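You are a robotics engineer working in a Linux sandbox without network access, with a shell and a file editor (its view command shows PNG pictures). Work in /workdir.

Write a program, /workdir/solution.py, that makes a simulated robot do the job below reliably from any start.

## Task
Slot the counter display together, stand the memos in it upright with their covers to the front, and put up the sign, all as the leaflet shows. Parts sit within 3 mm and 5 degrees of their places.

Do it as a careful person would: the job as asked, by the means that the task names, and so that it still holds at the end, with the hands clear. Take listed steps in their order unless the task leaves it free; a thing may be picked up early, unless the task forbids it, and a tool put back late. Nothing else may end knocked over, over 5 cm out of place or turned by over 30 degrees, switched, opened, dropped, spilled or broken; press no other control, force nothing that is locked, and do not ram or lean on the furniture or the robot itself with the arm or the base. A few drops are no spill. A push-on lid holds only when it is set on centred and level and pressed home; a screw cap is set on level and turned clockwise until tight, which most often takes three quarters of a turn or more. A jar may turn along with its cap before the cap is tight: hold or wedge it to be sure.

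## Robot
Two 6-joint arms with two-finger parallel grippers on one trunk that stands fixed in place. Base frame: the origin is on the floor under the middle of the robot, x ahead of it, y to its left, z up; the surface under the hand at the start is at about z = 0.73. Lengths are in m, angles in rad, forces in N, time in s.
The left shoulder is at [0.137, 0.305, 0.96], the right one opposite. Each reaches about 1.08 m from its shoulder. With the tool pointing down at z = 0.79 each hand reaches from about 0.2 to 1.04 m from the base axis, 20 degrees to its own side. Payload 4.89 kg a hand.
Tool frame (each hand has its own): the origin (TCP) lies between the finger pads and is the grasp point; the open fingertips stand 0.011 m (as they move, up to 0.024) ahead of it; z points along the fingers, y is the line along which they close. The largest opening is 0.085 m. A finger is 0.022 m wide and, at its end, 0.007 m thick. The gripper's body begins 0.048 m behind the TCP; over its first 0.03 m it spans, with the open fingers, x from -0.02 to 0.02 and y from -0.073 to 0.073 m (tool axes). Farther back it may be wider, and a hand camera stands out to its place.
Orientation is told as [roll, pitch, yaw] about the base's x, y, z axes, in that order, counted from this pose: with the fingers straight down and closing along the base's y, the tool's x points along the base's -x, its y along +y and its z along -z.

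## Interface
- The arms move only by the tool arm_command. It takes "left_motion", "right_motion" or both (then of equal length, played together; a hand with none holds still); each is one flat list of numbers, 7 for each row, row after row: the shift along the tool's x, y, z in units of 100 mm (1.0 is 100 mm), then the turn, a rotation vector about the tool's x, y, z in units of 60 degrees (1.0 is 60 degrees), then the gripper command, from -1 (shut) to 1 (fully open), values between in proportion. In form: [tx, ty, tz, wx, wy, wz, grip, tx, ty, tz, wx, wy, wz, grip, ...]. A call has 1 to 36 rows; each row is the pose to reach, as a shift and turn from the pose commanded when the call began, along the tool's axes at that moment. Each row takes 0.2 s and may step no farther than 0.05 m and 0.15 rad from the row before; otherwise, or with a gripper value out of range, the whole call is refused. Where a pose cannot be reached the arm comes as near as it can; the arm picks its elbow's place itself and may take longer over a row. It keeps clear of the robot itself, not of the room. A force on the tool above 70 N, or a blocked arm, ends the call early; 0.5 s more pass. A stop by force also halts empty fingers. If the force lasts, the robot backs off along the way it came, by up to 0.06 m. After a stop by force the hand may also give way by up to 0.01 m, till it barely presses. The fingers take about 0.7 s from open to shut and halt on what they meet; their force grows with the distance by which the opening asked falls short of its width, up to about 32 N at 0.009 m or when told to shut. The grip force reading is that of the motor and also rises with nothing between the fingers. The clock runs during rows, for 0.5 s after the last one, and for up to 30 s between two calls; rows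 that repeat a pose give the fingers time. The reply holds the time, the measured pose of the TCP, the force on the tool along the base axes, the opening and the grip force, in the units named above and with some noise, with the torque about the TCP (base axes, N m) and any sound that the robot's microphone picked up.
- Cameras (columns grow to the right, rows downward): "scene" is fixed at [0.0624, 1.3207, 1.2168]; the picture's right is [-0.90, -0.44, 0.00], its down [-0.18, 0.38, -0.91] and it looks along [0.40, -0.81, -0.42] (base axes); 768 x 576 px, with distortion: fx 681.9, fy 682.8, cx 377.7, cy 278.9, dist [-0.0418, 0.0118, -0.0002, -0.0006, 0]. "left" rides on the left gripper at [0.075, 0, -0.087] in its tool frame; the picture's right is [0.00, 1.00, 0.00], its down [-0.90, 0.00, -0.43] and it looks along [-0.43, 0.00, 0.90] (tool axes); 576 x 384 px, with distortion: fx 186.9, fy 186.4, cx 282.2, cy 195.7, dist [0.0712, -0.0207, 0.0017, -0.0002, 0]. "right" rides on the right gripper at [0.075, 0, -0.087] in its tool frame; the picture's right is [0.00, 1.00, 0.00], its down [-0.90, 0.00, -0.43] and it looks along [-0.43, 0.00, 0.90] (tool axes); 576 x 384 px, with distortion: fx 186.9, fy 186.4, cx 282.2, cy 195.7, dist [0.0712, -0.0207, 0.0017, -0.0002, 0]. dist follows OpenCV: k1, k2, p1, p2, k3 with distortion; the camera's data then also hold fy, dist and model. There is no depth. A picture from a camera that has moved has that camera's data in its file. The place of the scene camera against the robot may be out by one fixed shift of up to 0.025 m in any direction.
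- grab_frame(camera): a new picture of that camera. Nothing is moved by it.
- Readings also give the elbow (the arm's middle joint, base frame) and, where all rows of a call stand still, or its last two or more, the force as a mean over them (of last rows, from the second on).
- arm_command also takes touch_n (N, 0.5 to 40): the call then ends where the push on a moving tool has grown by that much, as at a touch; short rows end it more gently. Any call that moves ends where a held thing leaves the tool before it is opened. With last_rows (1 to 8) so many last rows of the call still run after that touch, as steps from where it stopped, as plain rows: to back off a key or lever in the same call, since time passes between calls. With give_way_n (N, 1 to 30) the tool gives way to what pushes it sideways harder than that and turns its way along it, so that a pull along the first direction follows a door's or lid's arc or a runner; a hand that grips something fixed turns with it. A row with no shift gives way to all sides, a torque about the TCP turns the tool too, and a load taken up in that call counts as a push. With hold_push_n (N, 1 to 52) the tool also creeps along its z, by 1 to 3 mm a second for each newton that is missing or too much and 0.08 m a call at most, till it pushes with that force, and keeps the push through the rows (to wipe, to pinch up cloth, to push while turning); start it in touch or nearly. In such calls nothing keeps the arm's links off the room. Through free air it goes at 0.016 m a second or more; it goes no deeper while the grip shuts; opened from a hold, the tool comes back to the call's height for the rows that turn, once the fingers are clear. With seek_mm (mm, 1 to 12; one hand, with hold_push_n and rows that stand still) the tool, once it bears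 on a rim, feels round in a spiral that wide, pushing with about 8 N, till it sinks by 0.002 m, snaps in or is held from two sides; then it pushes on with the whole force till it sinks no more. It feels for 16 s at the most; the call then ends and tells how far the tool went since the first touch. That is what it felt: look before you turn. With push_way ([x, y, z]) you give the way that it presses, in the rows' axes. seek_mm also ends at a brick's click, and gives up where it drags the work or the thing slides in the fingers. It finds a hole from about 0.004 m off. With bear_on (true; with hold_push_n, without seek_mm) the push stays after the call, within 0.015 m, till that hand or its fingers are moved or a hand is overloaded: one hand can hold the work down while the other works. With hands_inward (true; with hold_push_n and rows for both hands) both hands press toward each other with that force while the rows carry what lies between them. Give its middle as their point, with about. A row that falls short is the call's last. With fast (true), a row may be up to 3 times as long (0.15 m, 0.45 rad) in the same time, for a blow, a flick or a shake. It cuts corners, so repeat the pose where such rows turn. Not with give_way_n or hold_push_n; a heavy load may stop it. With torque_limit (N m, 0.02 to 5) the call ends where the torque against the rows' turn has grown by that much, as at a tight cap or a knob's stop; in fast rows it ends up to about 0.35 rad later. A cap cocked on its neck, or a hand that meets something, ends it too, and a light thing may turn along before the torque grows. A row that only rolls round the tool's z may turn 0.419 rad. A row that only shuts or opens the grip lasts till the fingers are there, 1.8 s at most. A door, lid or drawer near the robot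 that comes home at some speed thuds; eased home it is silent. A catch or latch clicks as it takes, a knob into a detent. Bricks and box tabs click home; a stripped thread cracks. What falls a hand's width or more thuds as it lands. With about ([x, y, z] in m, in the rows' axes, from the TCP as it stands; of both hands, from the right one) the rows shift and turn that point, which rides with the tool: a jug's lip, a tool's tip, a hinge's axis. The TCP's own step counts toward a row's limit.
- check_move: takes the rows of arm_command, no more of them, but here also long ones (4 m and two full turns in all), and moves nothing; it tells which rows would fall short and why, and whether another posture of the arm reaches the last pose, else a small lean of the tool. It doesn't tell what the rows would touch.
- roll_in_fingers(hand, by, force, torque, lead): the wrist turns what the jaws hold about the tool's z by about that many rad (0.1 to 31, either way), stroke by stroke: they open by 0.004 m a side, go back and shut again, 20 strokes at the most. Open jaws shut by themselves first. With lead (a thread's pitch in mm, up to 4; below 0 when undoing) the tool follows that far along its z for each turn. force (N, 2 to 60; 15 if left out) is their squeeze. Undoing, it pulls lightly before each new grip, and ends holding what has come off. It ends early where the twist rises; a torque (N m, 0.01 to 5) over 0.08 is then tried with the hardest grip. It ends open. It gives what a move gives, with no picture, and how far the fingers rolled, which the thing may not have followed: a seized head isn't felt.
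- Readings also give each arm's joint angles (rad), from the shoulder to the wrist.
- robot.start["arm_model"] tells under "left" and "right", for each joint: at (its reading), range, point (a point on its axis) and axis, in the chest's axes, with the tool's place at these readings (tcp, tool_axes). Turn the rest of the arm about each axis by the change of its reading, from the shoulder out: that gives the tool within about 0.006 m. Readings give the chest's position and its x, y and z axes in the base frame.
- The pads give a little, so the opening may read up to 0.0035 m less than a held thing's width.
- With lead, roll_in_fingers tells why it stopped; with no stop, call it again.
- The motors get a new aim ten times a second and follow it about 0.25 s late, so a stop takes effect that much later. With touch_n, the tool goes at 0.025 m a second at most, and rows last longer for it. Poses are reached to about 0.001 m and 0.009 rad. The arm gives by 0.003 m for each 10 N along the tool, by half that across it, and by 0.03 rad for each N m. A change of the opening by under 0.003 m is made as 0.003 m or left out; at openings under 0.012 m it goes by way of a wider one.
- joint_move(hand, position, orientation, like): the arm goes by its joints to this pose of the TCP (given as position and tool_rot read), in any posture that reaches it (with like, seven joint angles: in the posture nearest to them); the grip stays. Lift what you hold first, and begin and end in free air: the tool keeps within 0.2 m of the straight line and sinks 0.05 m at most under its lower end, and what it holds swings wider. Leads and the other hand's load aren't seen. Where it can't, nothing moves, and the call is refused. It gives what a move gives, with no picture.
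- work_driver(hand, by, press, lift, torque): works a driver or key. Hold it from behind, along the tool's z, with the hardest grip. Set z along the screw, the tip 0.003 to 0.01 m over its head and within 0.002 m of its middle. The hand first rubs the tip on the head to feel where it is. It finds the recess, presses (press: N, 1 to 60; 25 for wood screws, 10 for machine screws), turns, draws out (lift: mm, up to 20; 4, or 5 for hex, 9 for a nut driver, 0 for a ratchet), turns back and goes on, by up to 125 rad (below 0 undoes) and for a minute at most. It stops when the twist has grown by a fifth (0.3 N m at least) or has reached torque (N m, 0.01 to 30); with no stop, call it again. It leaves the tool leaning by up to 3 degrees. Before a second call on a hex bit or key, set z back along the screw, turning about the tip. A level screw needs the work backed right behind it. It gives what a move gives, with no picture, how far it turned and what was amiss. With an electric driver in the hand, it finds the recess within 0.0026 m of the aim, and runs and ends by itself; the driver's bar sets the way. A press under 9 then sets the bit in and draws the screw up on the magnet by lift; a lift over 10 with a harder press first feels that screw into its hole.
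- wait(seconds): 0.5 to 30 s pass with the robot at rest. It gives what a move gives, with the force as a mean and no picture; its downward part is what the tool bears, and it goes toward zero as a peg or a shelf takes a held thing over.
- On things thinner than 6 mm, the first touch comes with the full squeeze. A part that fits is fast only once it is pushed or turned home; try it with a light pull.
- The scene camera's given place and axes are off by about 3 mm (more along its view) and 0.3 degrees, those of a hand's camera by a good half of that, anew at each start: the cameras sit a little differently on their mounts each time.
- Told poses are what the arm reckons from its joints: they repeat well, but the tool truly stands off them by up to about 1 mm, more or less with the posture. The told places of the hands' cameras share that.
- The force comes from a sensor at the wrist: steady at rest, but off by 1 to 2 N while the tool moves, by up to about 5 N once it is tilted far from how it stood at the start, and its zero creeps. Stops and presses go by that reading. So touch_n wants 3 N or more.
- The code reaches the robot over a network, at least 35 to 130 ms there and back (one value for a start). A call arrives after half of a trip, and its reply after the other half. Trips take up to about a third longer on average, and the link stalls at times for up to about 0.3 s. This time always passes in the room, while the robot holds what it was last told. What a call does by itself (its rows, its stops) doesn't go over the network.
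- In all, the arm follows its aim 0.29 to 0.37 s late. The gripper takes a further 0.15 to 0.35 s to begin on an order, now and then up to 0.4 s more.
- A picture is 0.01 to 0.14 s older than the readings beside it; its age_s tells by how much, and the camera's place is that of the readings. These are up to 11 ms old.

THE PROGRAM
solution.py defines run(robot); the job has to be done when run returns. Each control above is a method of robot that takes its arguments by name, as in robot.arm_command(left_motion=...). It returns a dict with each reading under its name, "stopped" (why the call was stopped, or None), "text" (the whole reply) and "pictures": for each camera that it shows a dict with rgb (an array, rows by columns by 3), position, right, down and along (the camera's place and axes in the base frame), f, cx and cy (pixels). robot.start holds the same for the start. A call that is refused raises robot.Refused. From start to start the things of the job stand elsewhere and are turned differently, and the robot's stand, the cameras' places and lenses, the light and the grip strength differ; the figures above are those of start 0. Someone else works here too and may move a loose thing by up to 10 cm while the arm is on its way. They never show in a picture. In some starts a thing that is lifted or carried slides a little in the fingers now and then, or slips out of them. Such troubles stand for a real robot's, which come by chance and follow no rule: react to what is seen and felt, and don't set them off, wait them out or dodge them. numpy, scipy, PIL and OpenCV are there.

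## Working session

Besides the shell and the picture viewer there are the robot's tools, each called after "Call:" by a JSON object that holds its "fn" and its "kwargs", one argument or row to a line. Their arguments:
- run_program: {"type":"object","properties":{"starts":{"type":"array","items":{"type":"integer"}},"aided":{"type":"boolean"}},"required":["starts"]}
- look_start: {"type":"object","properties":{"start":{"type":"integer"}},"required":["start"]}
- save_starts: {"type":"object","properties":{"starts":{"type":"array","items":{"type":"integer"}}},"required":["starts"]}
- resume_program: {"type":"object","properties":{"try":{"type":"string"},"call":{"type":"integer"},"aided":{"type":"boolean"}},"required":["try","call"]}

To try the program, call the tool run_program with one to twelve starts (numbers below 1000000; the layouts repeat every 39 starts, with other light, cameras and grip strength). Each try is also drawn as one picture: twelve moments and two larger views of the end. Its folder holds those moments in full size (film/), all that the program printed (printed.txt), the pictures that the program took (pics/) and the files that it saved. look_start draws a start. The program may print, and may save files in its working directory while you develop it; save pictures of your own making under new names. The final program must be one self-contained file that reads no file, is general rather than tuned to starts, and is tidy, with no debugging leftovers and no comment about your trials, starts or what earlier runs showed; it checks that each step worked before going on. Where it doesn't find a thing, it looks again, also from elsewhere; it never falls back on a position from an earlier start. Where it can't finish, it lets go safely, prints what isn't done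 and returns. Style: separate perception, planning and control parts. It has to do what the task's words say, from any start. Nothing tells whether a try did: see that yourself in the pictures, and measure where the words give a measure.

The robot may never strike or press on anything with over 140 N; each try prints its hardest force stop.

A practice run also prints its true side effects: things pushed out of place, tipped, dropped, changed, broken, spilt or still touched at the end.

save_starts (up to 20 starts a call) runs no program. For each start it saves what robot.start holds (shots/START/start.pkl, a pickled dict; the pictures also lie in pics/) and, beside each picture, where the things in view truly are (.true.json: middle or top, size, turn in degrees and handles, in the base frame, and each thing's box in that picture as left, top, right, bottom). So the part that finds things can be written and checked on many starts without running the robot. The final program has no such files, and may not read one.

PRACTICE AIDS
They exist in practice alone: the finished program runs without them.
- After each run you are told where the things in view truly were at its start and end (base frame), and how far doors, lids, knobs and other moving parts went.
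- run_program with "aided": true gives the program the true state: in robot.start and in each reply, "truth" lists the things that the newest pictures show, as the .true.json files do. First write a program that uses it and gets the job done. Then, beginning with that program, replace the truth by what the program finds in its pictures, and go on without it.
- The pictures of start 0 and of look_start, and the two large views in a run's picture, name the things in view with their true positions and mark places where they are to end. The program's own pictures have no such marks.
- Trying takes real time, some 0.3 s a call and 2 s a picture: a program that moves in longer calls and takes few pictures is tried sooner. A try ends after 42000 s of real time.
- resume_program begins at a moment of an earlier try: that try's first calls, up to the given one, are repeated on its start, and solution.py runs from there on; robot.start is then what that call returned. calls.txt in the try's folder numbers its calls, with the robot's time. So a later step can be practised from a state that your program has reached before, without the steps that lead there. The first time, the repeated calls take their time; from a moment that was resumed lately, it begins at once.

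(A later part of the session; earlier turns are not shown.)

Call:
{"fn": "run_program", "kwargs": {
  "starts": [235,246,249,251,254,268,241,250,263,266,255,270]
}}

```text
start 235: the program ran to its end; ended at 1478 s after 843 calls; force stops 0; side effects: none; picture: runs/017_start235/film.png
truly, at the start (base frame, m): display base middle [0.832, -0.041, 0.766], turned 53.0 degrees; slotted upright middle [0.777, 0.08, 0.789], turned -153.0 degrees; slotted upright middle [0.741, 0.061, 0.789], turned -153.0 degrees; slotted upright middle [0.706, 0.043, 0.789], turned -153.0 degrees; slotted upright middle [0.67, 0.025, 0.789], turned -153.0 degrees; name rail middle [0.926, 0.202, 0.756], turned -50.0 degrees; slotted rail middle [0.954, 0.225, 0.756], turned -50.0 degrees; slotted rail middle [0.981, 0.248, 0.756], turned -50.0 degrees; slotted rail middle [1.009, 0.271, 0.756], turned -50.0 degrees; pocket memo middle [0.593, -0.221, 0.799], turned -136.0 degrees; pocket memo middle [0.479, -0.313, 0.799], turned -110.0 degrees; pocket memo middle [0.534, -0.161, 0.799], turned -136.0 degrees; pocket memo middle [0.557, -0.343, 0.799], turned -110.0 degrees; pocket memo middle [0.505, -0.131, 0.799], turned -136.0 degrees; pocket memo middle [0.623, -0.25, 0.799], turned -136.0 degrees; pocket memo middle [0.518, -0.328, 0.799], turned -110.0 degrees
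truly, at the end (base frame, m): display base middle [0.792, -0.048, 0.766], turned 48.0 degrees; slotted upright middle [0.704, -0.147, 0.787], turned 48.0 degrees; slotted upright middle [0.822, -0.015, 0.787], turned 48.0 degrees; slotted upright middle [0.88, 0.05, 0.787], turned 48.0 degrees; slotted upright middle [0.763, -0.081, 0.787], turned 48.0 degrees; name rail middle [0.813, -0.067, 0.762], turned 48.0 degrees; slotted rail middle [0.799, -0.054, 0.792], turned 48.0 degrees; slotted rail middle [0.785, -0.042, 0.822], turned 48.0 degrees; slotted rail middle [0.771, -0.029, 0.822], turned 48.0 degrees; pocket memo middle [0.747, -0.127, 0.805], turned 48.0 degrees; pocket memo middle [0.793, -0.049, 0.835], turned 48.0 degrees; pocket memo middle [0.851, 0.017, 0.835], turned 48.0 degrees; pocket memo middle [0.721, -0.102, 0.865], turned 48.0 degrees; pocket memo middle [0.807, -0.061, 0.805], turned 49.0 degrees; pocket memo middle [0.865, 0.005, 0.805], turned 48.0 degrees; pocket memo middle [0.735, -0.115, 0.835], turned 48.0 degrees
rail 1: the rail rack was hard to see
The display is complete.

start 246: the program ran to its end; ended at 1334 s after 810 calls; force stops 0; side effects: none; picture: runs/017_start246/film.png
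truly, at the start (base frame, m): display base middle [0.817, -0.131, 0.766], turned -126.0 degrees; slotted upright middle [0.713, 0.023, 0.789], turned -120.0 degrees; slotted upright middle [0.693, -0.012, 0.789], turned -120.0 degrees; slotted upright middle [0.673, -0.046, 0.789], turned -120.0 degrees; slotted upright middle [0.654, -0.081, 0.789], turned -120.0 degrees; name rail middle [0.959, 0.104, 0.756], turned -34.0 degrees; slotted rail middle [0.979, 0.134, 0.756], turned -34.0 degrees; slotted rail middle [1.0, 0.164, 0.756], turned -34.0 degrees; slotted rail middle [1.02, 0.194, 0.756], turned -34.0 degrees; pocket memo middle [0.631, -0.309, 0.799], turned -144.0 degrees; pocket memo middle [0.522, -0.355, 0.799], turned -173.0 degrees; pocket memo middle [0.582, -0.241, 0.799], turned -144.0 degrees; pocket memo middle [0.533, -0.438, 0.799], turned -173.0 degrees; pocket memo middle [0.557, -0.207, 0.799], turned -144.0 degrees; pocket memo middle [0.655, -0.343, 0.799], turned -144.0 degrees; pocket memo middle [0.528, -0.397, 0.799], turned -173.0 degrees
truly, at the end (base frame, m): display base middle [0.786, -0.103, 0.766], turned -102.0 degrees; slotted upright middle [0.814, 0.026, 0.787], turned -102.0 degrees; slotted upright middle [0.777, -0.146, 0.787], turned -102.0 degrees; slotted upright middle [0.759, -0.232, 0.787], turned -102.0 degrees; slotted upright middle [0.795, -0.06, 0.787], turned -102.0 degrees; name rail middle [0.758, -0.097, 0.762], turned -102.0 degrees; slotted rail middle [0.777, -0.101, 0.792], turned -102.0 degrees; slotted rail middle [0.814, -0.109, 0.822], turned -102.0 degrees; slotted rail middle [0.796, -0.105, 0.822], turned -102.0 degrees; pocket memo middle [0.787, -0.014, 0.805], turned -102.0 degrees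; pocket memo middle [0.787, -0.104, 0.835], turned -102.0 degrees; pocket memo middle [0.769, -0.19, 0.835], turned -102.0 degrees; pocket memo middle [0.824, -0.021, 0.865], turned -102.0 degrees; pocket memo middle [0.768, -0.099, 0.805], turned -102.0 degrees; pocket memo middle [0.751, -0.185, 0.805], turned -102.0 degrees; pocket memo middle [0.805, -0.017, 0.835], turned -102.0 degrees
The display is complete.

start 249: the program ran to its end; ended at 1497 s after 877 calls; force stops 0; side effects: none; picture: runs/017_start249/film.png
truly, at the start (base frame, m): display base middle [0.874, 0.03, 0.766], turned 39.0 degrees; slotted upright middle [0.815, 0.149, 0.789], turned -159.0 degrees; slotted upright middle [0.778, 0.134, 0.789], turned -159.0 degrees; slotted upright middle [0.74, 0.12, 0.789], turned -159.0 degrees; slotted upright middle [0.703, 0.106, 0.789], turned -159.0 degrees; name rail middle [1.032, 0.198, 0.756], turned -31.0 degrees; slotted rail middle [1.05, 0.229, 0.756], turned -31.0 degrees; slotted rail middle [1.069, 0.26, 0.756], turned -31.0 degrees; slotted rail middle [1.087, 0.291, 0.756], turned -31.0 degrees; pocket memo middle [0.72, -0.173, 0.799], turned -137.0 degrees; pocket memo middle [0.598, -0.196, 0.799], turned -166.0 degrees; pocket memo middle [0.663, -0.111, 0.799], turned -137.0 degrees; pocket memo middle [0.618, -0.278, 0.799], turned -166.0 degrees; pocket memo middle [0.634, -0.081, 0.799], turned -137.0 degrees; pocket memo middle [0.749, -0.203, 0.799], turned -137.0 degrees; pocket memo middle [0.608, -0.237, 0.799], turned -166.0 degrees
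truly, at the end (base frame, m): display base middle [0.832, 0.033, 0.766], turned 44.0 degrees; slotted upright middle [0.738, -0.059, 0.787], turned 44.0 degrees; slotted upright middle [0.864, 0.063, 0.787], turned 44.0 degrees; slotted upright middle [0.927, 0.124, 0.787], turned 44.0 degrees; slotted upright middle [0.801, 0.002, 0.787], turned 44.0 degrees; name rail middle [0.852, 0.012, 0.762], turned 44.0 degrees; slotted rail middle [0.839, 0.026, 0.792], turned 44.0 degrees; slotted rail middle [0.813, 0.053, 0.822], turned 44.0 degrees; slotted rail middle [0.826, 0.039, 0.822], turned 44.0 degrees; pocket memo middle [0.769, -0.029, 0.835], turned 44.0 degrees; pocket memo middle [0.819, 0.046, 0.865], turned 44.0 degrees; pocket memo middle [0.91, 0.08, 0.805], turned 44.0 degrees; pocket memo middle [0.756, -0.015, 0.865], turned 44.0 degrees; pocket memo middle [0.847, 0.02, 0.805], turned 44.0 degrees; pocket memo middle [0.896, 0.095, 0.835], turned 44.0 degrees; pocket memo middle [0.784, -0.042, 0.805], turned 45.0 degrees
upright 2: the upright has left the fingers
rail 1: the part holds fast in the rail rack
purple memo of row 3: the part met something over its seat
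purple memo of row 3: the part met something over its seat
purple memo of row 3: the part met something over its seat
purple memo of row 3: the part met something over its seat
purple memo of row 3: the part cannot be brought to its seat as it is held
purple memo of row 3: the part does not go back into its rack
purple memo of row 3: the memo has left the fingers
purple memo of row 3: the part is not to be found
purple memo of row 3: the part is not to be found
purple memo of row 3: the part is not to be found
Not done: purple memo of row 3, sign

start 251: the program ran to its end; ended at 1505 s after 882 calls; force stops 0; side effects: none; picture: runs/017_start251/film.png
truly, at the start (base frame, m): display base middle [0.851, -0.114, 0.766], turned 48.0 degrees; slotted upright middle [0.832, 0.127, 0.789], turned -118.0 degrees; slotted upright middle [0.813, 0.092, 0.789], turned -118.0 degrees; slotted upright middle [0.795, 0.056, 0.789], turned -118.0 degrees; slotted upright middle [0.776, 0.021, 0.789], turned -118.0 degrees; name rail middle [0.993, 0.128, 0.756], turned -27.0 degrees; slotted rail middle [1.01, 0.16, 0.756], turned -27.0 degrees; slotted rail middle [1.026, 0.192, 0.756], turned -27.0 degrees; slotted rail middle [1.043, 0.224, 0.756], turned -27.0 degrees; pocket memo middle [0.635, -0.267, 0.799], turned -141.0 degrees; pocket memo middle [0.433, -0.279, 0.799], turned -131.0 degrees; pocket memo middle [0.582, -0.202, 0.799], turned -141.0 degrees; pocket memo middle [0.496, -0.334, 0.799], turned -131.0 degrees; pocket memo middle [0.555, -0.169, 0.799], turned -141.0 degrees; pocket memo middle [0.662, -0.299, 0.799], turned -141.0 degrees; pocket memo middle [0.464, -0.307, 0.799], turned -131.0 degrees
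truly, at the end (base frame, m): display base middle [0.773, -0.117, 0.766], turned -4.0 degrees; slotted upright middle [0.729, -0.114, 0.787], turned -4.0 degrees; slotted upright middle [0.904, -0.126, 0.787], turned -4.0 degrees; slotted upright middle [0.817, -0.12, 0.787], turned -4.0 degrees; slotted upright middle [0.641, -0.108, 0.787], turned -4.0 degrees; name rail middle [0.771, -0.146, 0.762], turned -4.0 degrees; slotted rail middle [0.772, -0.127, 0.792], turned -4.0 degrees; slotted rail middle [0.774, -0.089, 0.822], turned 176.0 degrees; slotted rail middle [0.773, -0.108, 0.822], turned -4.0 degrees; pocket memo middle [0.684, -0.129, 0.805], turned -4.0 degrees; pocket memo middle [0.773, -0.118, 0.835], turned -4.0 degrees; pocket memo middle [0.86, -0.123, 0.835], turned -4.0 degrees; pocket memo middle [0.686, -0.093, 0.865], turned -4.0 degrees; pocket memo middle [0.771, -0.137, 0.805], turned -4.0 degrees; pocket memo middle [0.859, -0.142, 0.805], turned -4.0 degrees; pocket memo middle [0.685, -0.111, 0.835], turned -3.0 degrees
upright 2: the short memo rack was hard to see
rail 3: the part cannot be brought to its seat as it is held
The display is complete.

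start 254: the program ran to its end; ended at 1361 s after 815 calls; force stops 0; side effects: none; picture: runs/017_start254/film.png
truly, at the start (base frame, m): display base middle [0.48, 0.507, 0.766], turned 95.0 degrees; slotted upright middle [0.278, 0.559, 0.789], turned -72.0 degrees; slotted upright middle [0.291, 0.521, 0.789], turned -72.0 degrees; slotted upright middle [0.303, 0.483, 0.789], turned -72.0 degrees; slotted upright middle [0.316, 0.445, 0.789], turned -72.0 degrees; name rail middle [0.462, 0.734, 0.756], turned 13.0 degrees; slotted rail middle [0.454, 0.769, 0.756], turned 13.0 degrees; slotted rail middle [0.446, 0.804, 0.756], turned 13.0 degrees; slotted rail middle [0.438, 0.839, 0.756], turned 13.0 degrees; pocket memo middle [0.511, 0.258, 0.799], turned -79.0 degrees; pocket memo middle [0.324, 0.041, 0.799], turned -60.0 degrees; pocket memo middle [0.429, 0.242, 0.799], turned -79.0 degrees; pocket memo middle [0.397, 0.082, 0.799], turned -60.0 degrees; pocket memo middle [0.387, 0.234, 0.799], turned -79.0 degrees; pocket memo middle [0.552, 0.266, 0.799], turned -79.0 degrees; pocket memo middle [0.361, 0.061, 0.799], turned -60.0 degrees
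truly, at the end (base frame, m): display base middle [0.48, 0.507, 0.766], turned 95.0 degrees; slotted upright middle [0.49, 0.376, 0.787], turned 95.0 degrees; slotted upright middle [0.469, 0.639, 0.787], turned 94.0 degrees; slotted upright middle [0.476, 0.551, 0.787], turned 94.0 degrees; slotted upright middle [0.483, 0.464, 0.787], turned 94.0 degrees; name rail middle [0.508, 0.51, 0.762], turned 95.0 degrees; slotted rail middle [0.47, 0.507, 0.822], turned 95.0 degrees; slotted rail middle [0.451, 0.506, 0.822], turned 95.0 degrees; pocket memo middle [0.504, 0.421, 0.805], turned 94.0 degrees; pocket memo middle [0.462, 0.506, 0.865], turned 95.0 degrees; pocket memo middle [0.473, 0.594, 0.835], turned 95.0 degrees; pocket memo middle [0.486, 0.419, 0.835], turned 94.0 degrees; pocket memo middle [0.492, 0.597, 0.805], turned 95.0 degrees; pocket memo middle [0.467, 0.419, 0.865], turned 94.0 degrees; pocket memo middle [0.453, 0.593, 0.865], turned 95.0 degrees; flag sign middle [0.467, 0.688, 0.805], turned 95.0 degrees
The display is complete.

start 268: the program ran to its end; ended at 1314 s after 818 calls; force stops 0; side effects: none; picture: runs/017_start268/film.png
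truly, at the start (base frame, m): display base middle [0.822, -0.14, 0.766], turned -154.0 degrees; slotted upright middle [0.764, 0.074, 0.789], turned -135.0 degrees; slotted upright middle [0.736, 0.046, 0.789], turned -135.0 degrees; slotted upright middle [0.708, 0.018, 0.789], turned -135.0 degrees; slotted upright middle [0.679, -0.011, 0.789], turned -135.0 degrees; name rail middle [1.026, 0.056, 0.756], turned -23.0 degrees; slotted rail middle [1.04, 0.089, 0.756], turned -23.0 degrees; slotted rail middle [1.055, 0.122, 0.756], turned -23.0 degrees; slotted rail middle [1.069, 0.155, 0.756], turned -23.0 degrees; pocket memo middle [0.637, -0.305, 0.799], turned -129.0 degrees; pocket memo middle [0.473, -0.36, 0.799], turned -155.0 degrees; pocket memo middle [0.572, -0.252, 0.799], turned -129.0 degrees; pocket memo middle [0.508, -0.436, 0.799], turned -155.0 degrees; pocket memo middle [0.54, -0.225, 0.799], turned -129.0 degrees; pocket memo middle [0.67, -0.332, 0.799], turned -129.0 degrees; pocket memo middle [0.491, -0.398, 0.799], turned -155.0 degrees
truly, at the end (base frame, m): display base middle [0.822, -0.142, 0.766], turned -154.0 degrees; slotted upright middle [0.941, -0.084, 0.787], turned -154.0 degrees; slotted upright middle [0.783, -0.161, 0.787], turned -154.0 degrees; slotted upright middle [0.704, -0.2, 0.787], turned -154.0 degrees; slotted upright middle [0.862, -0.122, 0.787], turned -154.0 degrees; name rail middle [0.81, -0.116, 0.762], turned -154.0 degrees; slotted rail middle [0.827, -0.15, 0.822], turned 26.0 degrees; slotted rail middle [0.835, -0.167, 0.822], turned 26.0 degrees; slotted rail middle [0.818, -0.133, 0.792], turned 26.0 degrees; pocket memo middle [0.893, -0.086, 0.805], turned -154.0 degrees; pocket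 memo middle [0.83, -0.159, 0.865], turned -153.0 degrees; pocket memo middle [0.743, -0.181, 0.835], turned -154.0 degrees; pocket memo middle [0.901, -0.103, 0.835], turned -154.0 degrees; pocket memo middle [0.813, -0.126, 0.805], turned -154.0 degrees; pocket memo middle [0.736, -0.164, 0.805], turned -154.0 degrees; pocket memo middle [0.909, -0.12, 0.865], turned -154.0 degrees
The display is complete.

start 241: the program ran to its end; ended at 1490 s after 903 calls; force stops 0; side effects: none; picture: runs/017_start241/film.png
truly, at the start (base frame, m): display base middle [0.827, -0.062, 0.766], turned -134.0 degrees; slotted upright middle [0.786, 0.094, 0.789], turned -159.0 degrees; slotted upright middle [0.749, 0.08, 0.789], turned -159.0 degrees; slotted upright middle [0.711, 0.065, 0.789], turned -159.0 degrees; slotted upright middle [0.674, 0.051, 0.789], turned -159.0 degrees; name rail middle [0.979, 0.16, 0.756], turned -68.0 degrees; slotted rail middle [1.013, 0.173, 0.756], turned -68.0 degrees; slotted rail middle [1.046, 0.186, 0.756], turned -68.0 degrees; slotted rail middle [1.079, 0.2, 0.756], turned -68.0 degrees; pocket memo middle [0.587, -0.175, 0.799], turned -123.0 degrees; pocket memo middle [0.386, -0.242, 0.799], turned -128.0 degrees; pocket memo middle [0.517, -0.129, 0.799], turned -123.0 degrees; pocket memo middle [0.452, -0.295, 0.799], turned -128.0 degrees; pocket memo middle [0.482, -0.106, 0.799], turned -123.0 degrees; pocket memo middle [0.622, -0.198, 0.799], turned -123.0 degrees; pocket memo middle [0.419, -0.269, 0.799], turned -128.0 degrees
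truly, at the end (base frame, m): display base middle [0.827, -0.062, 0.766], turned -134.0 degrees; slotted upright middle [0.919, 0.032, 0.787], turned -134.0 degrees; slotted upright middle [0.858, -0.031, 0.787], turned -134.0 degrees; slotted upright middle [0.735, -0.157, 0.787], turned -135.0 degrees; slotted upright middle [0.796, -0.094, 0.787], turned -135.0 degrees; name rail middle [0.807, -0.042, 0.762], turned -134.0 degrees; slotted rail middle [0.821, -0.056, 0.792], turned 46.0 degrees; slotted rail middle [0.834, -0.069, 0.822], turned -134.0 degrees; slotted rail middle [0.848, -0.082, 0.822], turned 46.0 degrees; pocket memo middle [0.874, 0.013, 0.805], turned -134.0 degrees; pocket memo middle [0.828, -0.063, 0.835], turned -134.0 degrees; pocket memo middle [0.765, -0.126, 0.835], turned -134.0 degrees; pocket memo middle [0.888, 0.001, 0.835], turned -134.0 degrees; pocket memo middle [0.812, -0.049, 0.805], turned -134.0 degrees; pocket memo middle [0.751, -0.111, 0.805], turned -135.0 degrees; pocket memo middle [0.902, -0.014, 0.865], turned -134.0 degrees
rail 2: the part does not sit in its place
The display is complete.

start 250: the program ran to its end; ended at 1454 s after 801 calls; force stops 0; side effects: none; picture: runs/017_start250/film.png
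truly, at the start (base frame, m): display base middle [0.818, -0.049, 0.766], turned 33.0 degrees; slotted upright middle [0.778, 0.145, 0.789], turned -133.0 degrees; slotted upright middle [0.751, 0.115, 0.789], turned -133.0 degrees; slotted upright middle [0.723, 0.086, 0.789], turned -133.0 degrees; slotted upright middle [0.696, 0.057, 0.789], turned -133.0 degrees; name rail middle [0.933, 0.153, 0.756], turned -33.0 degrees; slotted rail middle [0.953, 0.183, 0.756], turned -33.0 degrees; slotted rail middle [0.972, 0.213, 0.756], turned -33.0 degrees; slotted rail middle [0.992, 0.244, 0.756], turned -33.0 degrees; pocket memo middle [0.532, -0.133, 0.799], turned -146.0 degrees; pocket memo middle [0.382, -0.182, 0.799], turned -138.0 degrees; pocket memo middle [0.485, -0.064, 0.799], turned -146.0 degrees; pocket memo middle [0.438, -0.244, 0.799], turned -138.0 degrees; pocket memo middle [0.461, -0.029, 0.799], turned -146.0 degrees; pocket memo middle [0.556, -0.168, 0.799], turned -146.0 degrees; pocket memo middle [0.41, -0.213, 0.799], turned -138.0 degrees
truly, at the end (base frame, m): display base middle [0.776, -0.035, 0.766], turned 57.0 degrees; slotted upright middle [0.703, -0.145, 0.787], turned 57.0 degrees; slotted upright middle [0.8, 0.002, 0.787], turned 56.0 degrees; slotted upright middle [0.849, 0.075, 0.787], turned 56.0 degrees; slotted upright middle [0.751, -0.072, 0.787], turned 56.0 degrees; name rail middle [0.799, -0.051, 0.762], turned 57.0 degrees; slotted rail middle [0.768, -0.029, 0.822], turned 57.0 degrees; slotted rail middle [0.752, -0.019, 0.822], turned 57.0 degrees; slotted rail middle [0.784, -0.041, 0.792], turned 56.0 degrees; pocket memo middle [0.743, -0.117, 0.805], turned 56.0 degrees; pocket memo middle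 [0.775, -0.035, 0.835], turned 57.0 degrees; pocket memo middle [0.824, 0.038, 0.835], turned 56.0 degrees; pocket memo middle [0.711, -0.099, 0.865], turned 57.0 degrees; pocket memo middle [0.79, -0.046, 0.805], turned 57.0 degrees; pocket memo middle [0.84, 0.028, 0.805], turned 57.0 degrees; pocket memo middle [0.727, -0.109, 0.835], turned 56.0 degrees
The display is complete.

start 263: the program ran to its end; ended at 1378 s after 811 calls; force stops 0; side effects: none; picture: runs/017_start263/film.png
truly, at the start (base frame, m): display base middle [0.805, -0.08, 0.766], turned -129.0 degrees; slotted upright middle [0.747, 0.046, 0.789], turned -161.0 degrees; slotted upright middle [0.709, 0.033, 0.789], turned -161.0 degrees; slotted upright middle [0.671, 0.02, 0.789], turned -161.0 degrees; slotted upright middle [0.633, 0.007, 0.789], turned -161.0 degrees; name rail middle [1.012, 0.044, 0.756], turned -36.0 degrees; slotted rail middle [1.033, 0.074, 0.756], turned -36.0 degrees; slotted rail middle [1.054, 0.103, 0.756], turned -36.0 degrees; slotted rail middle [1.075, 0.132, 0.756], turned -36.0 degrees; pocket memo middle [0.63, -0.239, 0.799], turned -132.0 degrees; pocket memo middle [0.402, -0.361, 0.799], turned -116.0 degrees; pocket memo middle [0.567, -0.183, 0.799], turned -132.0 degrees; pocket memo middle [0.477, -0.398, 0.799], turned -116.0 degrees; pocket memo middle [0.536, -0.155, 0.799], turned -132.0 degrees; pocket memo middle [0.661, -0.267, 0.799], turned -132.0 degrees; pocket memo middle [0.439, -0.379, 0.799], turned -116.0 degrees
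truly, at the end (base frame, m): display base middle [0.77, -0.062, 0.766], turned -138.0 degrees; slotted upright middle [0.869, 0.025, 0.787], turned -138.0 degrees; slotted upright middle [0.803, -0.033, 0.787], turned -138.0 degrees; slotted upright middle [0.737, -0.092, 0.787], turned -138.0 degrees; slotted upright middle [0.672, -0.15, 0.787], turned -139.0 degrees; name rail middle [0.751, -0.041, 0.762], turned -138.0 degrees; slotted rail middle [0.764, -0.055, 0.792], turned 42.0 degrees; slotted rail middle [0.789, -0.083, 0.822], turned 41.0 degrees; slotted rail middle [0.777, -0.069, 0.822], turned 42.0 degrees; pocket memo middle [0.823, 0.011, 0.805], turned -138.0 degrees; pocket memo middle [0.769, -0.063, 0.835], turned -138.0 degrees; pocket memo middle [0.691, -0.106, 0.805], turned -138.0 degrees; pocket memo middle [0.848, -0.017, 0.865], turned -139.0 degrees; pocket memo middle [0.757, -0.048, 0.805], turned -139.0 degrees; pocket memo middle [0.705, -0.12, 0.835], turned -139.0 degrees; pocket memo middle [0.834, -0.003, 0.835], turned -139.0 degrees
The display is complete.

start 266: the program ran to its end; ended at 638 s after 401 calls; force stops 0; side effects: none; picture: runs/017_start266/film.png
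truly, at the start (base frame, m): display base middle [0.81, -0.168, 0.766], turned 63.0 degrees; slotted upright middle [0.774, 0.078, 0.789], turned -136.0 degrees; slotted upright middle [0.745, 0.05, 0.789], turned -136.0 degrees; slotted upright middle [0.717, 0.022, 0.789], turned -136.0 degrees; slotted upright middle [0.688, -0.005, 0.789], turned -136.0 degrees; name rail middle [0.945, 0.014, 0.756], turned -39.0 degrees; slotted rail middle [0.968, 0.042, 0.756], turned -39.0 degrees; slotted rail middle [0.99, 0.07, 0.756], turned -39.0 degrees; slotted rail middle [1.013, 0.097, 0.756], turned -39.0 degrees; pocket memo middle [0.567, -0.267, 0.799], turned -123.0 degrees; pocket memo middle [0.384, -0.322, 0.799], turned -160.0 degrees; pocket memo middle [0.497, -0.221, 0.799], turned -123.0 degrees; pocket memo middle [0.413, -0.401, 0.799], turned -160.0 degrees; pocket memo middle [0.461, -0.198, 0.799], turned -123.0 degrees; pocket memo middle [0.602, -0.289, 0.799], turned -123.0 degrees; pocket memo middle [0.399, -0.361, 0.799], turned -160.0 degrees
truly, at the end (base frame, m): display base middle [0.78, -0.169, 0.766], turned 80.0 degrees; slotted upright middle [0.756, -0.298, 0.787], turned 80.0 degrees; slotted upright middle [0.788, -0.126, 0.787], turned 80.0 degrees; slotted upright middle [0.803, -0.039, 0.787], turned 79.0 degrees; slotted upright middle [0.772, -0.212, 0.787], turned 79.0 degrees; name rail middle [0.808, -0.174, 0.762], turned 80.0 degrees; slotted rail middle [0.968, 0.043, 0.756], turned -39.0 degrees; slotted rail middle [0.991, 0.071, 0.756], turned -39.0 degrees; slotted rail middle [0.79, -0.171, 0.803], turned -101.0 degrees; pocket memo middle [0.567, -0.267, 0.799], turned -123.0 degrees; pocket memo middle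 [0.384, -0.322, 0.799], turned -160.0 degrees; pocket memo middle [0.497, -0.221, 0.799], turned -123.0 degrees; pocket memo middle [0.413, -0.401, 0.799], turned -160.0 degrees; pocket memo middle [0.461, -0.198, 0.799], turned -123.0 degrees; pocket memo middle [0.602, -0.289, 0.799], turned -123.0 degrees; pocket memo middle [0.399, -0.361, 0.799], turned -160.0 degrees
rail 1: there is no free way for the arm
rail 1: there is no free way for the arm
rail 1: there is no free way for the arm
rail 1: there is no free way for the arm
rail 1: there is no free way for the arm
rail 1: there is no free way for the arm
rail 1: there is no free way for the arm
rail 1: there is no free way for the arm
rail 1: there is no free way for the arm
rail 1: there is no free way for the arm
Not done: rail 1, rail 2, rail 3, orange memo of row 1, teal memo of row 1, purple memo of row 1, orange memo of row 2, teal memo of row 2, purple memo of row 2, orange memo of row 3, teal memo of row 3, purple memo of row 3, sign

start 255: the program ran to its end; ended at 1247 s after 797 calls; force stops 0; side effects: none; picture: runs/017_start255/film.png
truly, at the start (base frame, m): display base middle [0.736, 0.059, 0.766], turned -131.0 degrees; slotted upright middle [0.707, 0.191, 0.789], turned -155.0 degrees; slotted upright middle [0.671, 0.175, 0.789], turned -155.0 degrees; slotted upright middle [0.634, 0.158, 0.789], turned -155.0 degrees; slotted upright middle [0.598, 0.141, 0.789], turned -155.0 degrees; name rail middle [0.969, 0.192, 0.756], turned -51.0 degrees; slotted rail middle [0.997, 0.215, 0.756], turned -51.0 degrees; slotted rail middle [1.025, 0.237, 0.756], turned -51.0 degrees; slotted rail middle [1.053, 0.26, 0.756], turned -51.0 degrees; pocket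 memo middle [0.578, -0.115, 0.799], turned -135.0 degrees; pocket memo middle [0.381, -0.167, 0.799], turned -138.0 degrees; pocket memo middle [0.519, -0.056, 0.799], turned -135.0 degrees; pocket memo middle [0.437, -0.23, 0.799], turned -138.0 degrees; pocket memo middle [0.489, -0.026, 0.799], turned -135.0 degrees; pocket memo middle [0.608, -0.145, 0.799], turned -135.0 degrees; pocket memo middle [0.409, -0.198, 0.799], turned -138.0 degrees
truly, at the end (base frame, m): display base middle [0.736, 0.059, 0.766], turned -131.0 degrees; slotted upright middle [0.822, 0.159, 0.787], turned -131.0 degrees; slotted upright middle [0.708, 0.026, 0.787], turned -131.0 degrees; slotted upright middle [0.65, -0.041, 0.787], turned -131.0 degrees; slotted upright middle [0.765, 0.092, 0.787], turned -131.0 degrees; name rail middle [0.715, 0.078, 0.762], turned -131.0 degrees; slotted rail middle [0.729, 0.065, 0.792], turned -131.0 degrees; slotted rail middle [0.743, 0.053, 0.822], turned -131.0 degrees; slotted rail middle [0.758, 0.04, 0.822], turned -131.0 degrees; pocket memo middle [0.779, 0.138, 0.805], turned -130.0 degrees; pocket memo middle [0.735, 0.058, 0.835], turned -130.0 degrees; pocket memo middle [0.679, -0.008, 0.835], turned -131.0 degrees; pocket memo middle [0.807, 0.114, 0.865], turned -131.0 degrees; pocket memo middle [0.722, 0.071, 0.805], turned -130.0 degrees; pocket memo middle [0.664, 0.006, 0.805], turned -130.0 degrees; pocket memo middle [0.794, 0.125, 0.835], turned -131.0 degrees
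The display is complete.

start 270: the program ran to its end; ended at 1698 s after 1271 calls; force stops 0; side effects: none; picture: runs/017_start270/film.png
truly, at the start (base frame, m): display base middle [0.778, -0.071, 0.766], turned -161.0 degrees; slotted upright middle [0.715, 0.108, 0.789], turned -143.0 degrees; slotted upright middle [0.683, 0.084, 0.789], turned -143.0 degrees; slotted upright middle [0.651, 0.059, 0.789], turned -143.0 degrees; slotted upright middle [0.619, 0.035, 0.789], turned -143.0 degrees; name rail middle [1.008, 0.091, 0.756], turned -16.0 degrees; slotted rail middle [1.018, 0.126, 0.756], turned -16.0 degrees; slotted rail middle [1.028, 0.16, 0.756], turned -16.0 degrees; slotted rail middle [1.038, 0.195, 0.756], turned -16.0 degrees; pocket memo middle [0.56, -0.198, 0.799], turned -128.0 degrees; pocket memo middle [0.493, -0.307, 0.799], turned -138.0 degrees; pocket memo middle [0.494, -0.147, 0.799], turned -128.0 degrees; pocket memo middle [0.55, -0.369, 0.799], turned -138.0 degrees; pocket memo middle [0.46, -0.121, 0.799], turned -128.0 degrees; pocket memo middle [0.593, -0.224, 0.799], turned -128.0 degrees; pocket memo middle [0.521, -0.338, 0.799], turned -138.0 degrees
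truly, at the end (base frame, m): display base middle [0.778, -0.071, 0.766], turned -161.0 degrees; slotted upright middle [0.903, -0.029, 0.787], turned -161.0 degrees; slotted upright middle [0.736, -0.086, 0.787], turned -161.0 degrees; slotted upright middle [0.653, -0.114, 0.787], turned -162.0 degrees; slotted upright middle [0.819, -0.057, 0.787], turned -162.0 degrees; name rail middle [0.769, -0.044, 0.762], turned -161.0 degrees; slotted rail middle [0.787, -0.099, 0.822], turned 19.0 degrees; slotted rail middle [0.781, -0.08, 0.822], turned 19.0 degrees; slotted rail middle [0.775, -0.062, 0.792], turned 19.0 degrees; pocket memo middle [0.854, -0.024, 0.805], turned -161.0 degrees; pocket memo middle [0.778, -0.072, 0.835], turned -161.0 degrees; pocket memo middle [0.694, -0.1, 0.835], turned -161.0 degrees; pocket memo middle [0.553, -0.365, 0.799], turned -138.0 degrees; pocket memo middle [0.772, -0.054, 0.805], turned -162.0 degrees; pocket memo middle [0.688, -0.082, 0.805], turned -161.0 degrees; pocket memo middle [0.861, -0.042, 0.835], turned -161.0 degrees
orange memo of row 3: the part does not go in
orange memo of row 3: the part does not go in
orange memo of row 3: the part does not go in
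orange memo of row 3: the part does not go in
orange memo of row 3: the part does not go in
orange memo of row 3: the part does not go in
orange memo of row 3: the part does not go in
orange memo of row 3: the part does not go in
orange memo of row 3: the part does not go in
orange memo of row 3: the part does not go in
clearing away: the part does not go back into its rack
clearing away: the part does not go back into its rack
clearing away: the part does not go back into its rack
clearing away: the part does not go back into its rack
Not done: orange memo of row 3, teal memo of row 3, purple memo of row 3, sign
```

```bash
cd /workdir && cat nn.sh ev.sh && grep -n "purple memo of row 3" runs/017_start249/notes.txt | head; ./ev.sh 017_start249 "== purple memo of row 3" 60 2>/dev/null | cut -c1-220
```

```text
#!/bin/sh
# nn.sh folder from to : compact notes between two call numbers
awk -v a=$2 -v b=$3 '{n=substr($1,2)+0} n>=a && n<=b' runs/$1/notes.txt | grep -v -E "\] (${4:-track|settle|place|memo|stands|lean|held|stopped})" | sed 's/stopped in row.*tool/touch/; s/  */ /g; s/\[ /[/g' | cut -c1-${5:-150}
#!/bin/sh
# ev.sh folder start-regex count [keep-regex] : events after the first line that matches
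awk -v p="$2" '$0~p{f=1} f' runs/$1/notes.txt | grep -E "${4:-slid|aimed|==|pressed|sits|TROUBLE|DROP|handover|lifted|lost}" | sed 's/  */ /g; s/\[ /[/g' | cut -c1-${W:-115} | head -$3
624:[767] == purple memo of row 3 right [ -1.04   0.   128.66   0.   148.     0.  ]
639:[785] TROUBLE purple memo of row 3 the part met something over its seat
648:[793] TROUBLE purple memo of row 3 the part met something over its seat
657:[801] TROUBLE purple memo of row 3 the part met something over its seat
666:[809] TROUBLE purple memo of row 3 the part met something over its seat
674:[816] TROUBLE purple memo of row 3 the part cannot be brought to its seat as it is held
691:[836] TROUBLE purple memo of row 3 the part does not go back into its rack
693:[840] TROUBLE purple memo of row 3 the memo has left the fingers
701:[852] TROUBLE purple memo of row 3 the part is not to be found
708:[864] TROUBLE purple memo of row 3 the part is not to be found
[767] == purple memo of row 3 right [-1.04 0. 128.66 0. 148. 0. ]
[778] lifted [-0.6 -1. 0.7] 0.72 174 0.72 175
[785] TROUBLE purple memo of row 3 the part met something over its seat
[793] TROUBLE purple memo of row 3 the part met something over its seat
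[801] TROUBLE purple memo of row 3 the part met something over its seat
[809] TROUBLE purple memo of row 3 the part met something over its seat
[816] TROUBLE purple memo of row 3 the part cannot be brought to its seat as it is held
[832] aimed (-1, 0) [0.56 0.71 0.96 0.16 -0.01 -0.14]
[836] TROUBLE purple memo of row 3 the part does not go back into its rack
[840] TROUBLE purple memo of row 3 the memo has left the fingers
[840] DROP memo [636.85 -112.81 979.53 6.75 18.75 -119.97]
[852] sits memo 0.29 [-1.08 1.39 1.71] 1.96 [-1.61 -0.16 -0.59]
[852] TROUBLE purple memo of row 3 the part is not to be found
[864] sits memo 0.30 [0.07 2.53 1.56] 2.26 [5.04 0.13 -0.35]
[864] TROUBLE purple memo of row 3 the part is not to be found
[876] sits memo 0.26 [-0.06 2.25 1.46] 2.11 [4.78 0.11 -0.26]
[876] TROUBLE purple memo of row 3 the part is not to be found
```

View /workdir/runs/017_start249/film.png

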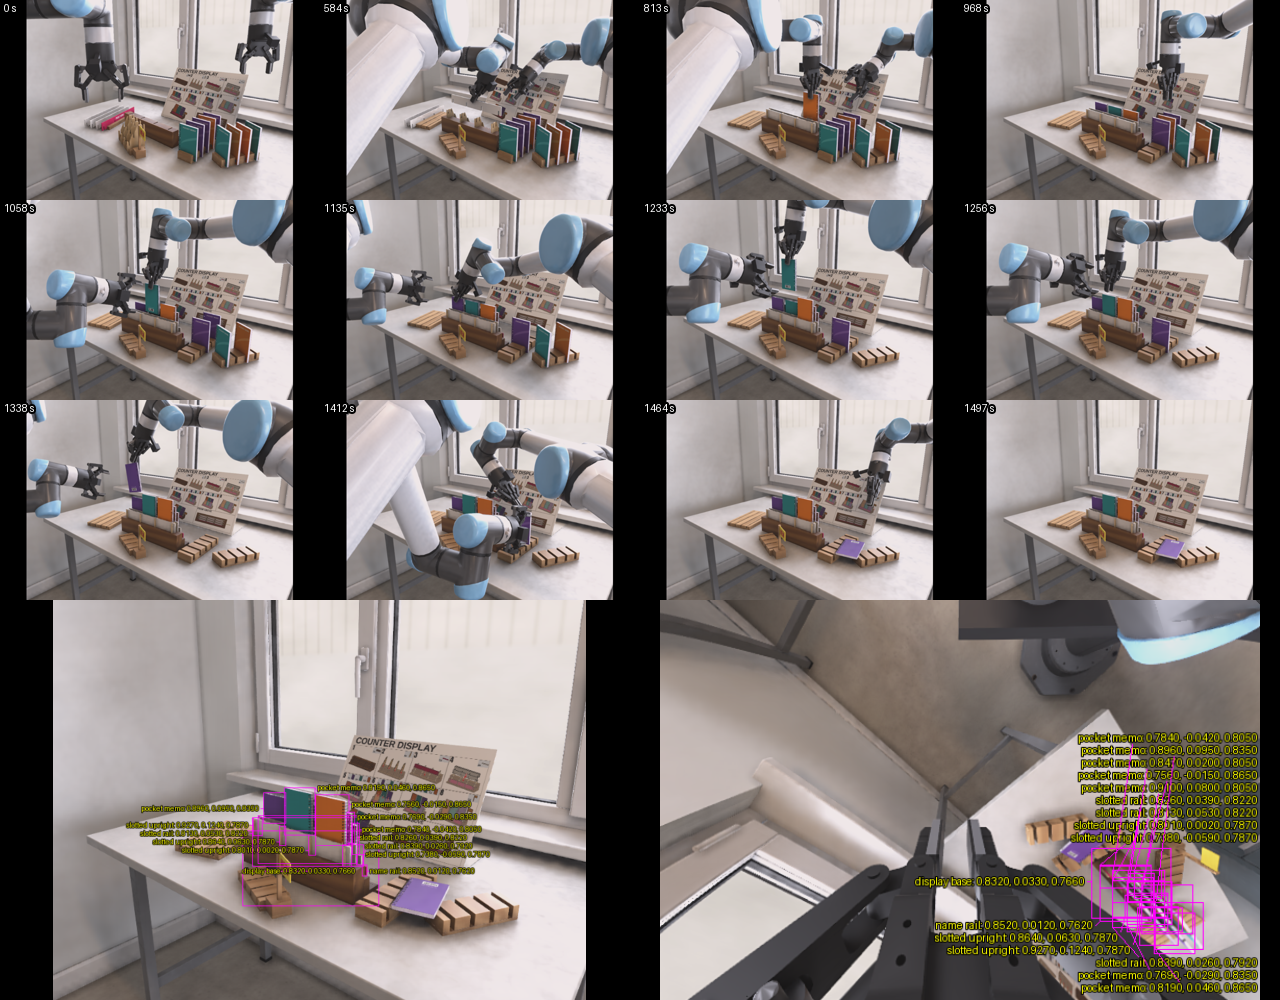

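```bash
cd /workdir && ./nn.sh 017_start249 767 842 "place|memo|stands|lean|settle|STATE" 200; cat show.py | head -20
```

```text
[767] track base 0.75 1787 [0.02 0.16 -0.02] | 0.73 927 [0.1 -0.1 0.4] | 0.76 674 [0.1 1.1 -0.6] | 0.76 966 [-0.2 0. 0.5]
[767] locate memo 0.84 0.80 0.80 0.76 0.55 0.76 [-0.04 0.07 0. 0.03 0.02 -0.01] 0.87/49 0.82/91 0.85/91
[767] sits memo 0.84 [-0.31 0.08 -0.05] 0.15 [0.26 0.26 -0.34]
[767] == purple memo of row 3 right [-1.04 0. 128.66 0. 148. 0. ]
[771] track long memo rack 0.71 294 [0.26 0.03 -0.05] | 0.71 294 [-0. 0.1 -0. ]
[773] track long memo rack 0.67 285 [0.34 -0.23 0. ] | 0.67 285 [0. 0.3 -0.2]
[776] gripped 8.10 [-0.3 -1.2 2.3] [-0.36 0.13 -0.06 -0.04 0.03 -0.25]
[778] lifted [-0.6 -1. 0.7] 0.72 174 0.72 175
[780] watcher [-0.89 190.12 201.64]
[784] track base 0.77 1387 [-1.06 0.28 0.02] | 0.75 430 [-0.2 0.1 0. ] | 0.79 547 [1.6 0.2 -0.7] | 0.77 975 [0.5 0.1 -0.3]
[784] locate memo 0.40 0.38 [0.31 -0.14 -0.48 -0.12 -0.1 0.23] 0.64/86 0.18/94 0.40/108
[784] locate memo 0.40 0.38 0.12 0.09 0.13 0.25 0.26 0.33 0.23 0.31 0.19 0.21 0.14 0.12 [0.26 -0.09 -0.03 0. -0.11 -0.05] 0.63/86 0.18/94 0.40/108
[784] held 0.94 [0.45 -0.01 -0.02 -0.06 -0.27 -0.04]
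[785] stopped touch got [-0.3 0.5 0.1]
[785] TROUBLE purple memo of row 3 the part met something over its seat
[788] watcher [-49.3 182.4 201.71]
[792] track base 0.77 1279 [0.31 -0.09 0.01] | 0.74 429 [-0.2 0. 0. ] | 0.79 445 [1.7 0.7 -0.7] | 0.77 974 [0.5 -0. -0.3]
[792] locate memo 0.40 0.38 [-0.1 -0.06 -0.24 0.03 0.3 0.08] 0.62/83 0.16/93 0.43/107
[792] locate memo 0.40 0.39 0.16 0.12 0.14 0.14 0.27 0.29 0.24 0.33 0.18 0.23 0.15 0.12 [-0.03 -0.02 -0.08 -0.03 0.05 0.08] 0.63/84 0.16/93 0.43/107
[792] held 0.88 [-0.07 0.01 0.01 0.02 -0.01 0. ]
[793] stopped touch got [0.2 0.6 0.2]
[793] TROUBLE purple memo of row 3 the part met something over its seat
[796] watcher [-0.98 190.51 201.68]
[800] track base 0.77 1372 [-0.06 0.28 -0.02] | 0.76 416 [-0.2 0.1 -0. ] | 0.79 553 [1.7 0.2 -0.8] | 0.77 976 [0.4 0.1 -0.3]
[800] locate memo 0.41 0.38 [0.31 -0.07 -0.52 0.03 0.4 0.09] 0.61/83 0.21/94 0.42/108
[800] locate memo 0.41 0.39 0.13 0.10 0.15 0.26 0.27 0.30 0.23 0.33 0.19 0.23 0.16 0.17 [0.06 -0.03 -0.25 -0.02 -0. 0.03] 0.62/83 0.20/94 0.43/108
[800] held 1.65 [-0.15 -0. -0.18 -0.01 0.06 0.03]
[801] stopped touch got [-0.2 0.3 0.2]
[801] TROUBLE purple memo of row 3 the part met something over its seat
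[804] watcher [-0.77 189.58 201.36]
[808] track base 0.77 1365 [-0.08 -0.05 0.01] | 0.76 415 [-0.2 0.1 -0. ] | 0.79 550 [1.7 0.3 -1. ] | 0.77 975 [0.5 0. -0.5]
[808] locate memo 0.40 0.37 [-0.05 0.06 -0.18 -0.07 0.5 -0.02] 0.61/85 0.21/94 0.41/108
[808] locate memo 0.40 0.37 0.12 0.09 0.18 0.19 0.25 0.28 0.22 0.30 0.17 0.22 0.13 0.16 [-0.05 0.03 0.06 0.03 0.06 -0.04] 0.61/85 0.22/94 0.41/108
[808] held 1.27 [-0.01 0.01 0.01 0.01 -0.1 -0.03]
[809] stopped touch got [0.4 0.8 -0.6]
[809] TROUBLE purple memo of row 3 the part met something over its seat
[812] watcher [-0.95 190.41 201.3 ]
[816] track base 0.78 1366 [0.24 0.25 -0.04] | 0.76 420 [-0.2 0.2 -0. ] | 0.79 544 [1.8 0.3 -0.8] | 0.77 975 [0.3 0.1 -0.6]
[816] locate memo 0.37 0.38 [3.73 0.23 -2.46 0.28 0. -0.39] 0.58/88 0.29/93 0.40/108
[816] locate memo 0.43 0.43 0.09 0.11 0.15 0.24 0.25 0.29 0.26 0.54 0.18 0.23 0.13 0.14 [-7.96 0.28 -0.68 -0.22 9.85 0.34] 0.61/74 0.55/92 0.70/93
[816] held 20.71 [-0.66 0.04 0.28 0.25 0.74 0.13]
[816] TROUBLE purple memo of row 3 the part cannot be brought to its seat as it is held
[820] watcher [8.78 -190.11 170.3 ]
[825] track long memo rack 0.69 362 [-0.15 0.46 -0.09] | 0.72 138 [0.1 0.3 -0.1] | 0.61 138 [0.4 1.1 -0.7] | 0.75 86 [0. -0.7 0.1]
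[825] locate memo 0.63 0.64 [0.36 -0.05 -8.48 -0.01 0.22 0.46] 0.64/81 0.68/94 0.75/45
[825] held 8.68 [0.2 -0. -0. 0.08 0.04 -0.01]
[829] track long memo rack 0.71 335 [0.04 -0.17 -0.02] | 0.72 134 [0.2 0.4 -0.2] | 0.68 116 [0.4 1.1 -1. ] | 0.75 85 [-0.1 -0.6 0.1]
[829] locate memo 0.69 0.77 [0.22 0.12 -10.4 -0.15 -0.17 0.27] 0.65/90 0.92/125 0.85/42
[829] held 10.54 [-0.02 -0. 0.26 0.07 0.05 -0.12]
[832] aimed (-1, 0) [0.56 0.71 0.96 0.16 -0.01 -0.14]
[833] stopped touch got [0. -1.4 1.5]
[836] track long memo rack 0.74 308 [0.34 -0.14 0.03] | 0.73 128 [0.1 0.3 -0.2] | 0.73 99 [0.6 1.3 -0.8] | 0.77 81 [0.1 -0.5 0.3]
[836] locate memo 0.77 0.74 [0.11 0. -0.11 -0.04 -0.04 0.24] 0.63/89 0.83/124 0.89/41
[836] held 0.28 [-0.02 -0. 0.22 0.02 0. -0.06]
[836] TROUBLE purple memo of row 3 the part does not go back into its rack
[840] TROUBLE purple memo of row 3 the memo has left the fingers
[840] DROP memo [636.85 -112.81 979.53 6.75 18.75 -119.97]
"""show.py folder call... : tile the pictures taken at these calls (nearest at or after)"""
from dv import *
rp=Replay('runs/'+sys.argv[1]); ims=[]
for a in sys.argv[2:]:
    k=int(a.rstrip('sh')); k=next(i for i in sorted(rp.index) if i>=k and (a[-1]!='s' or 'scene' in rp.index[i]) and (a[-1]!='h' or 'scene' not in rp.index[i]))
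    im=cv2.imread(rp.index[k]); cv2.putText(im,str(k),(5,20),0,.7,(0,0,255),2); ims.append(im)
tile(ims,'v/a.jpg',W=1540 if len(ims)>1 else 768)
```

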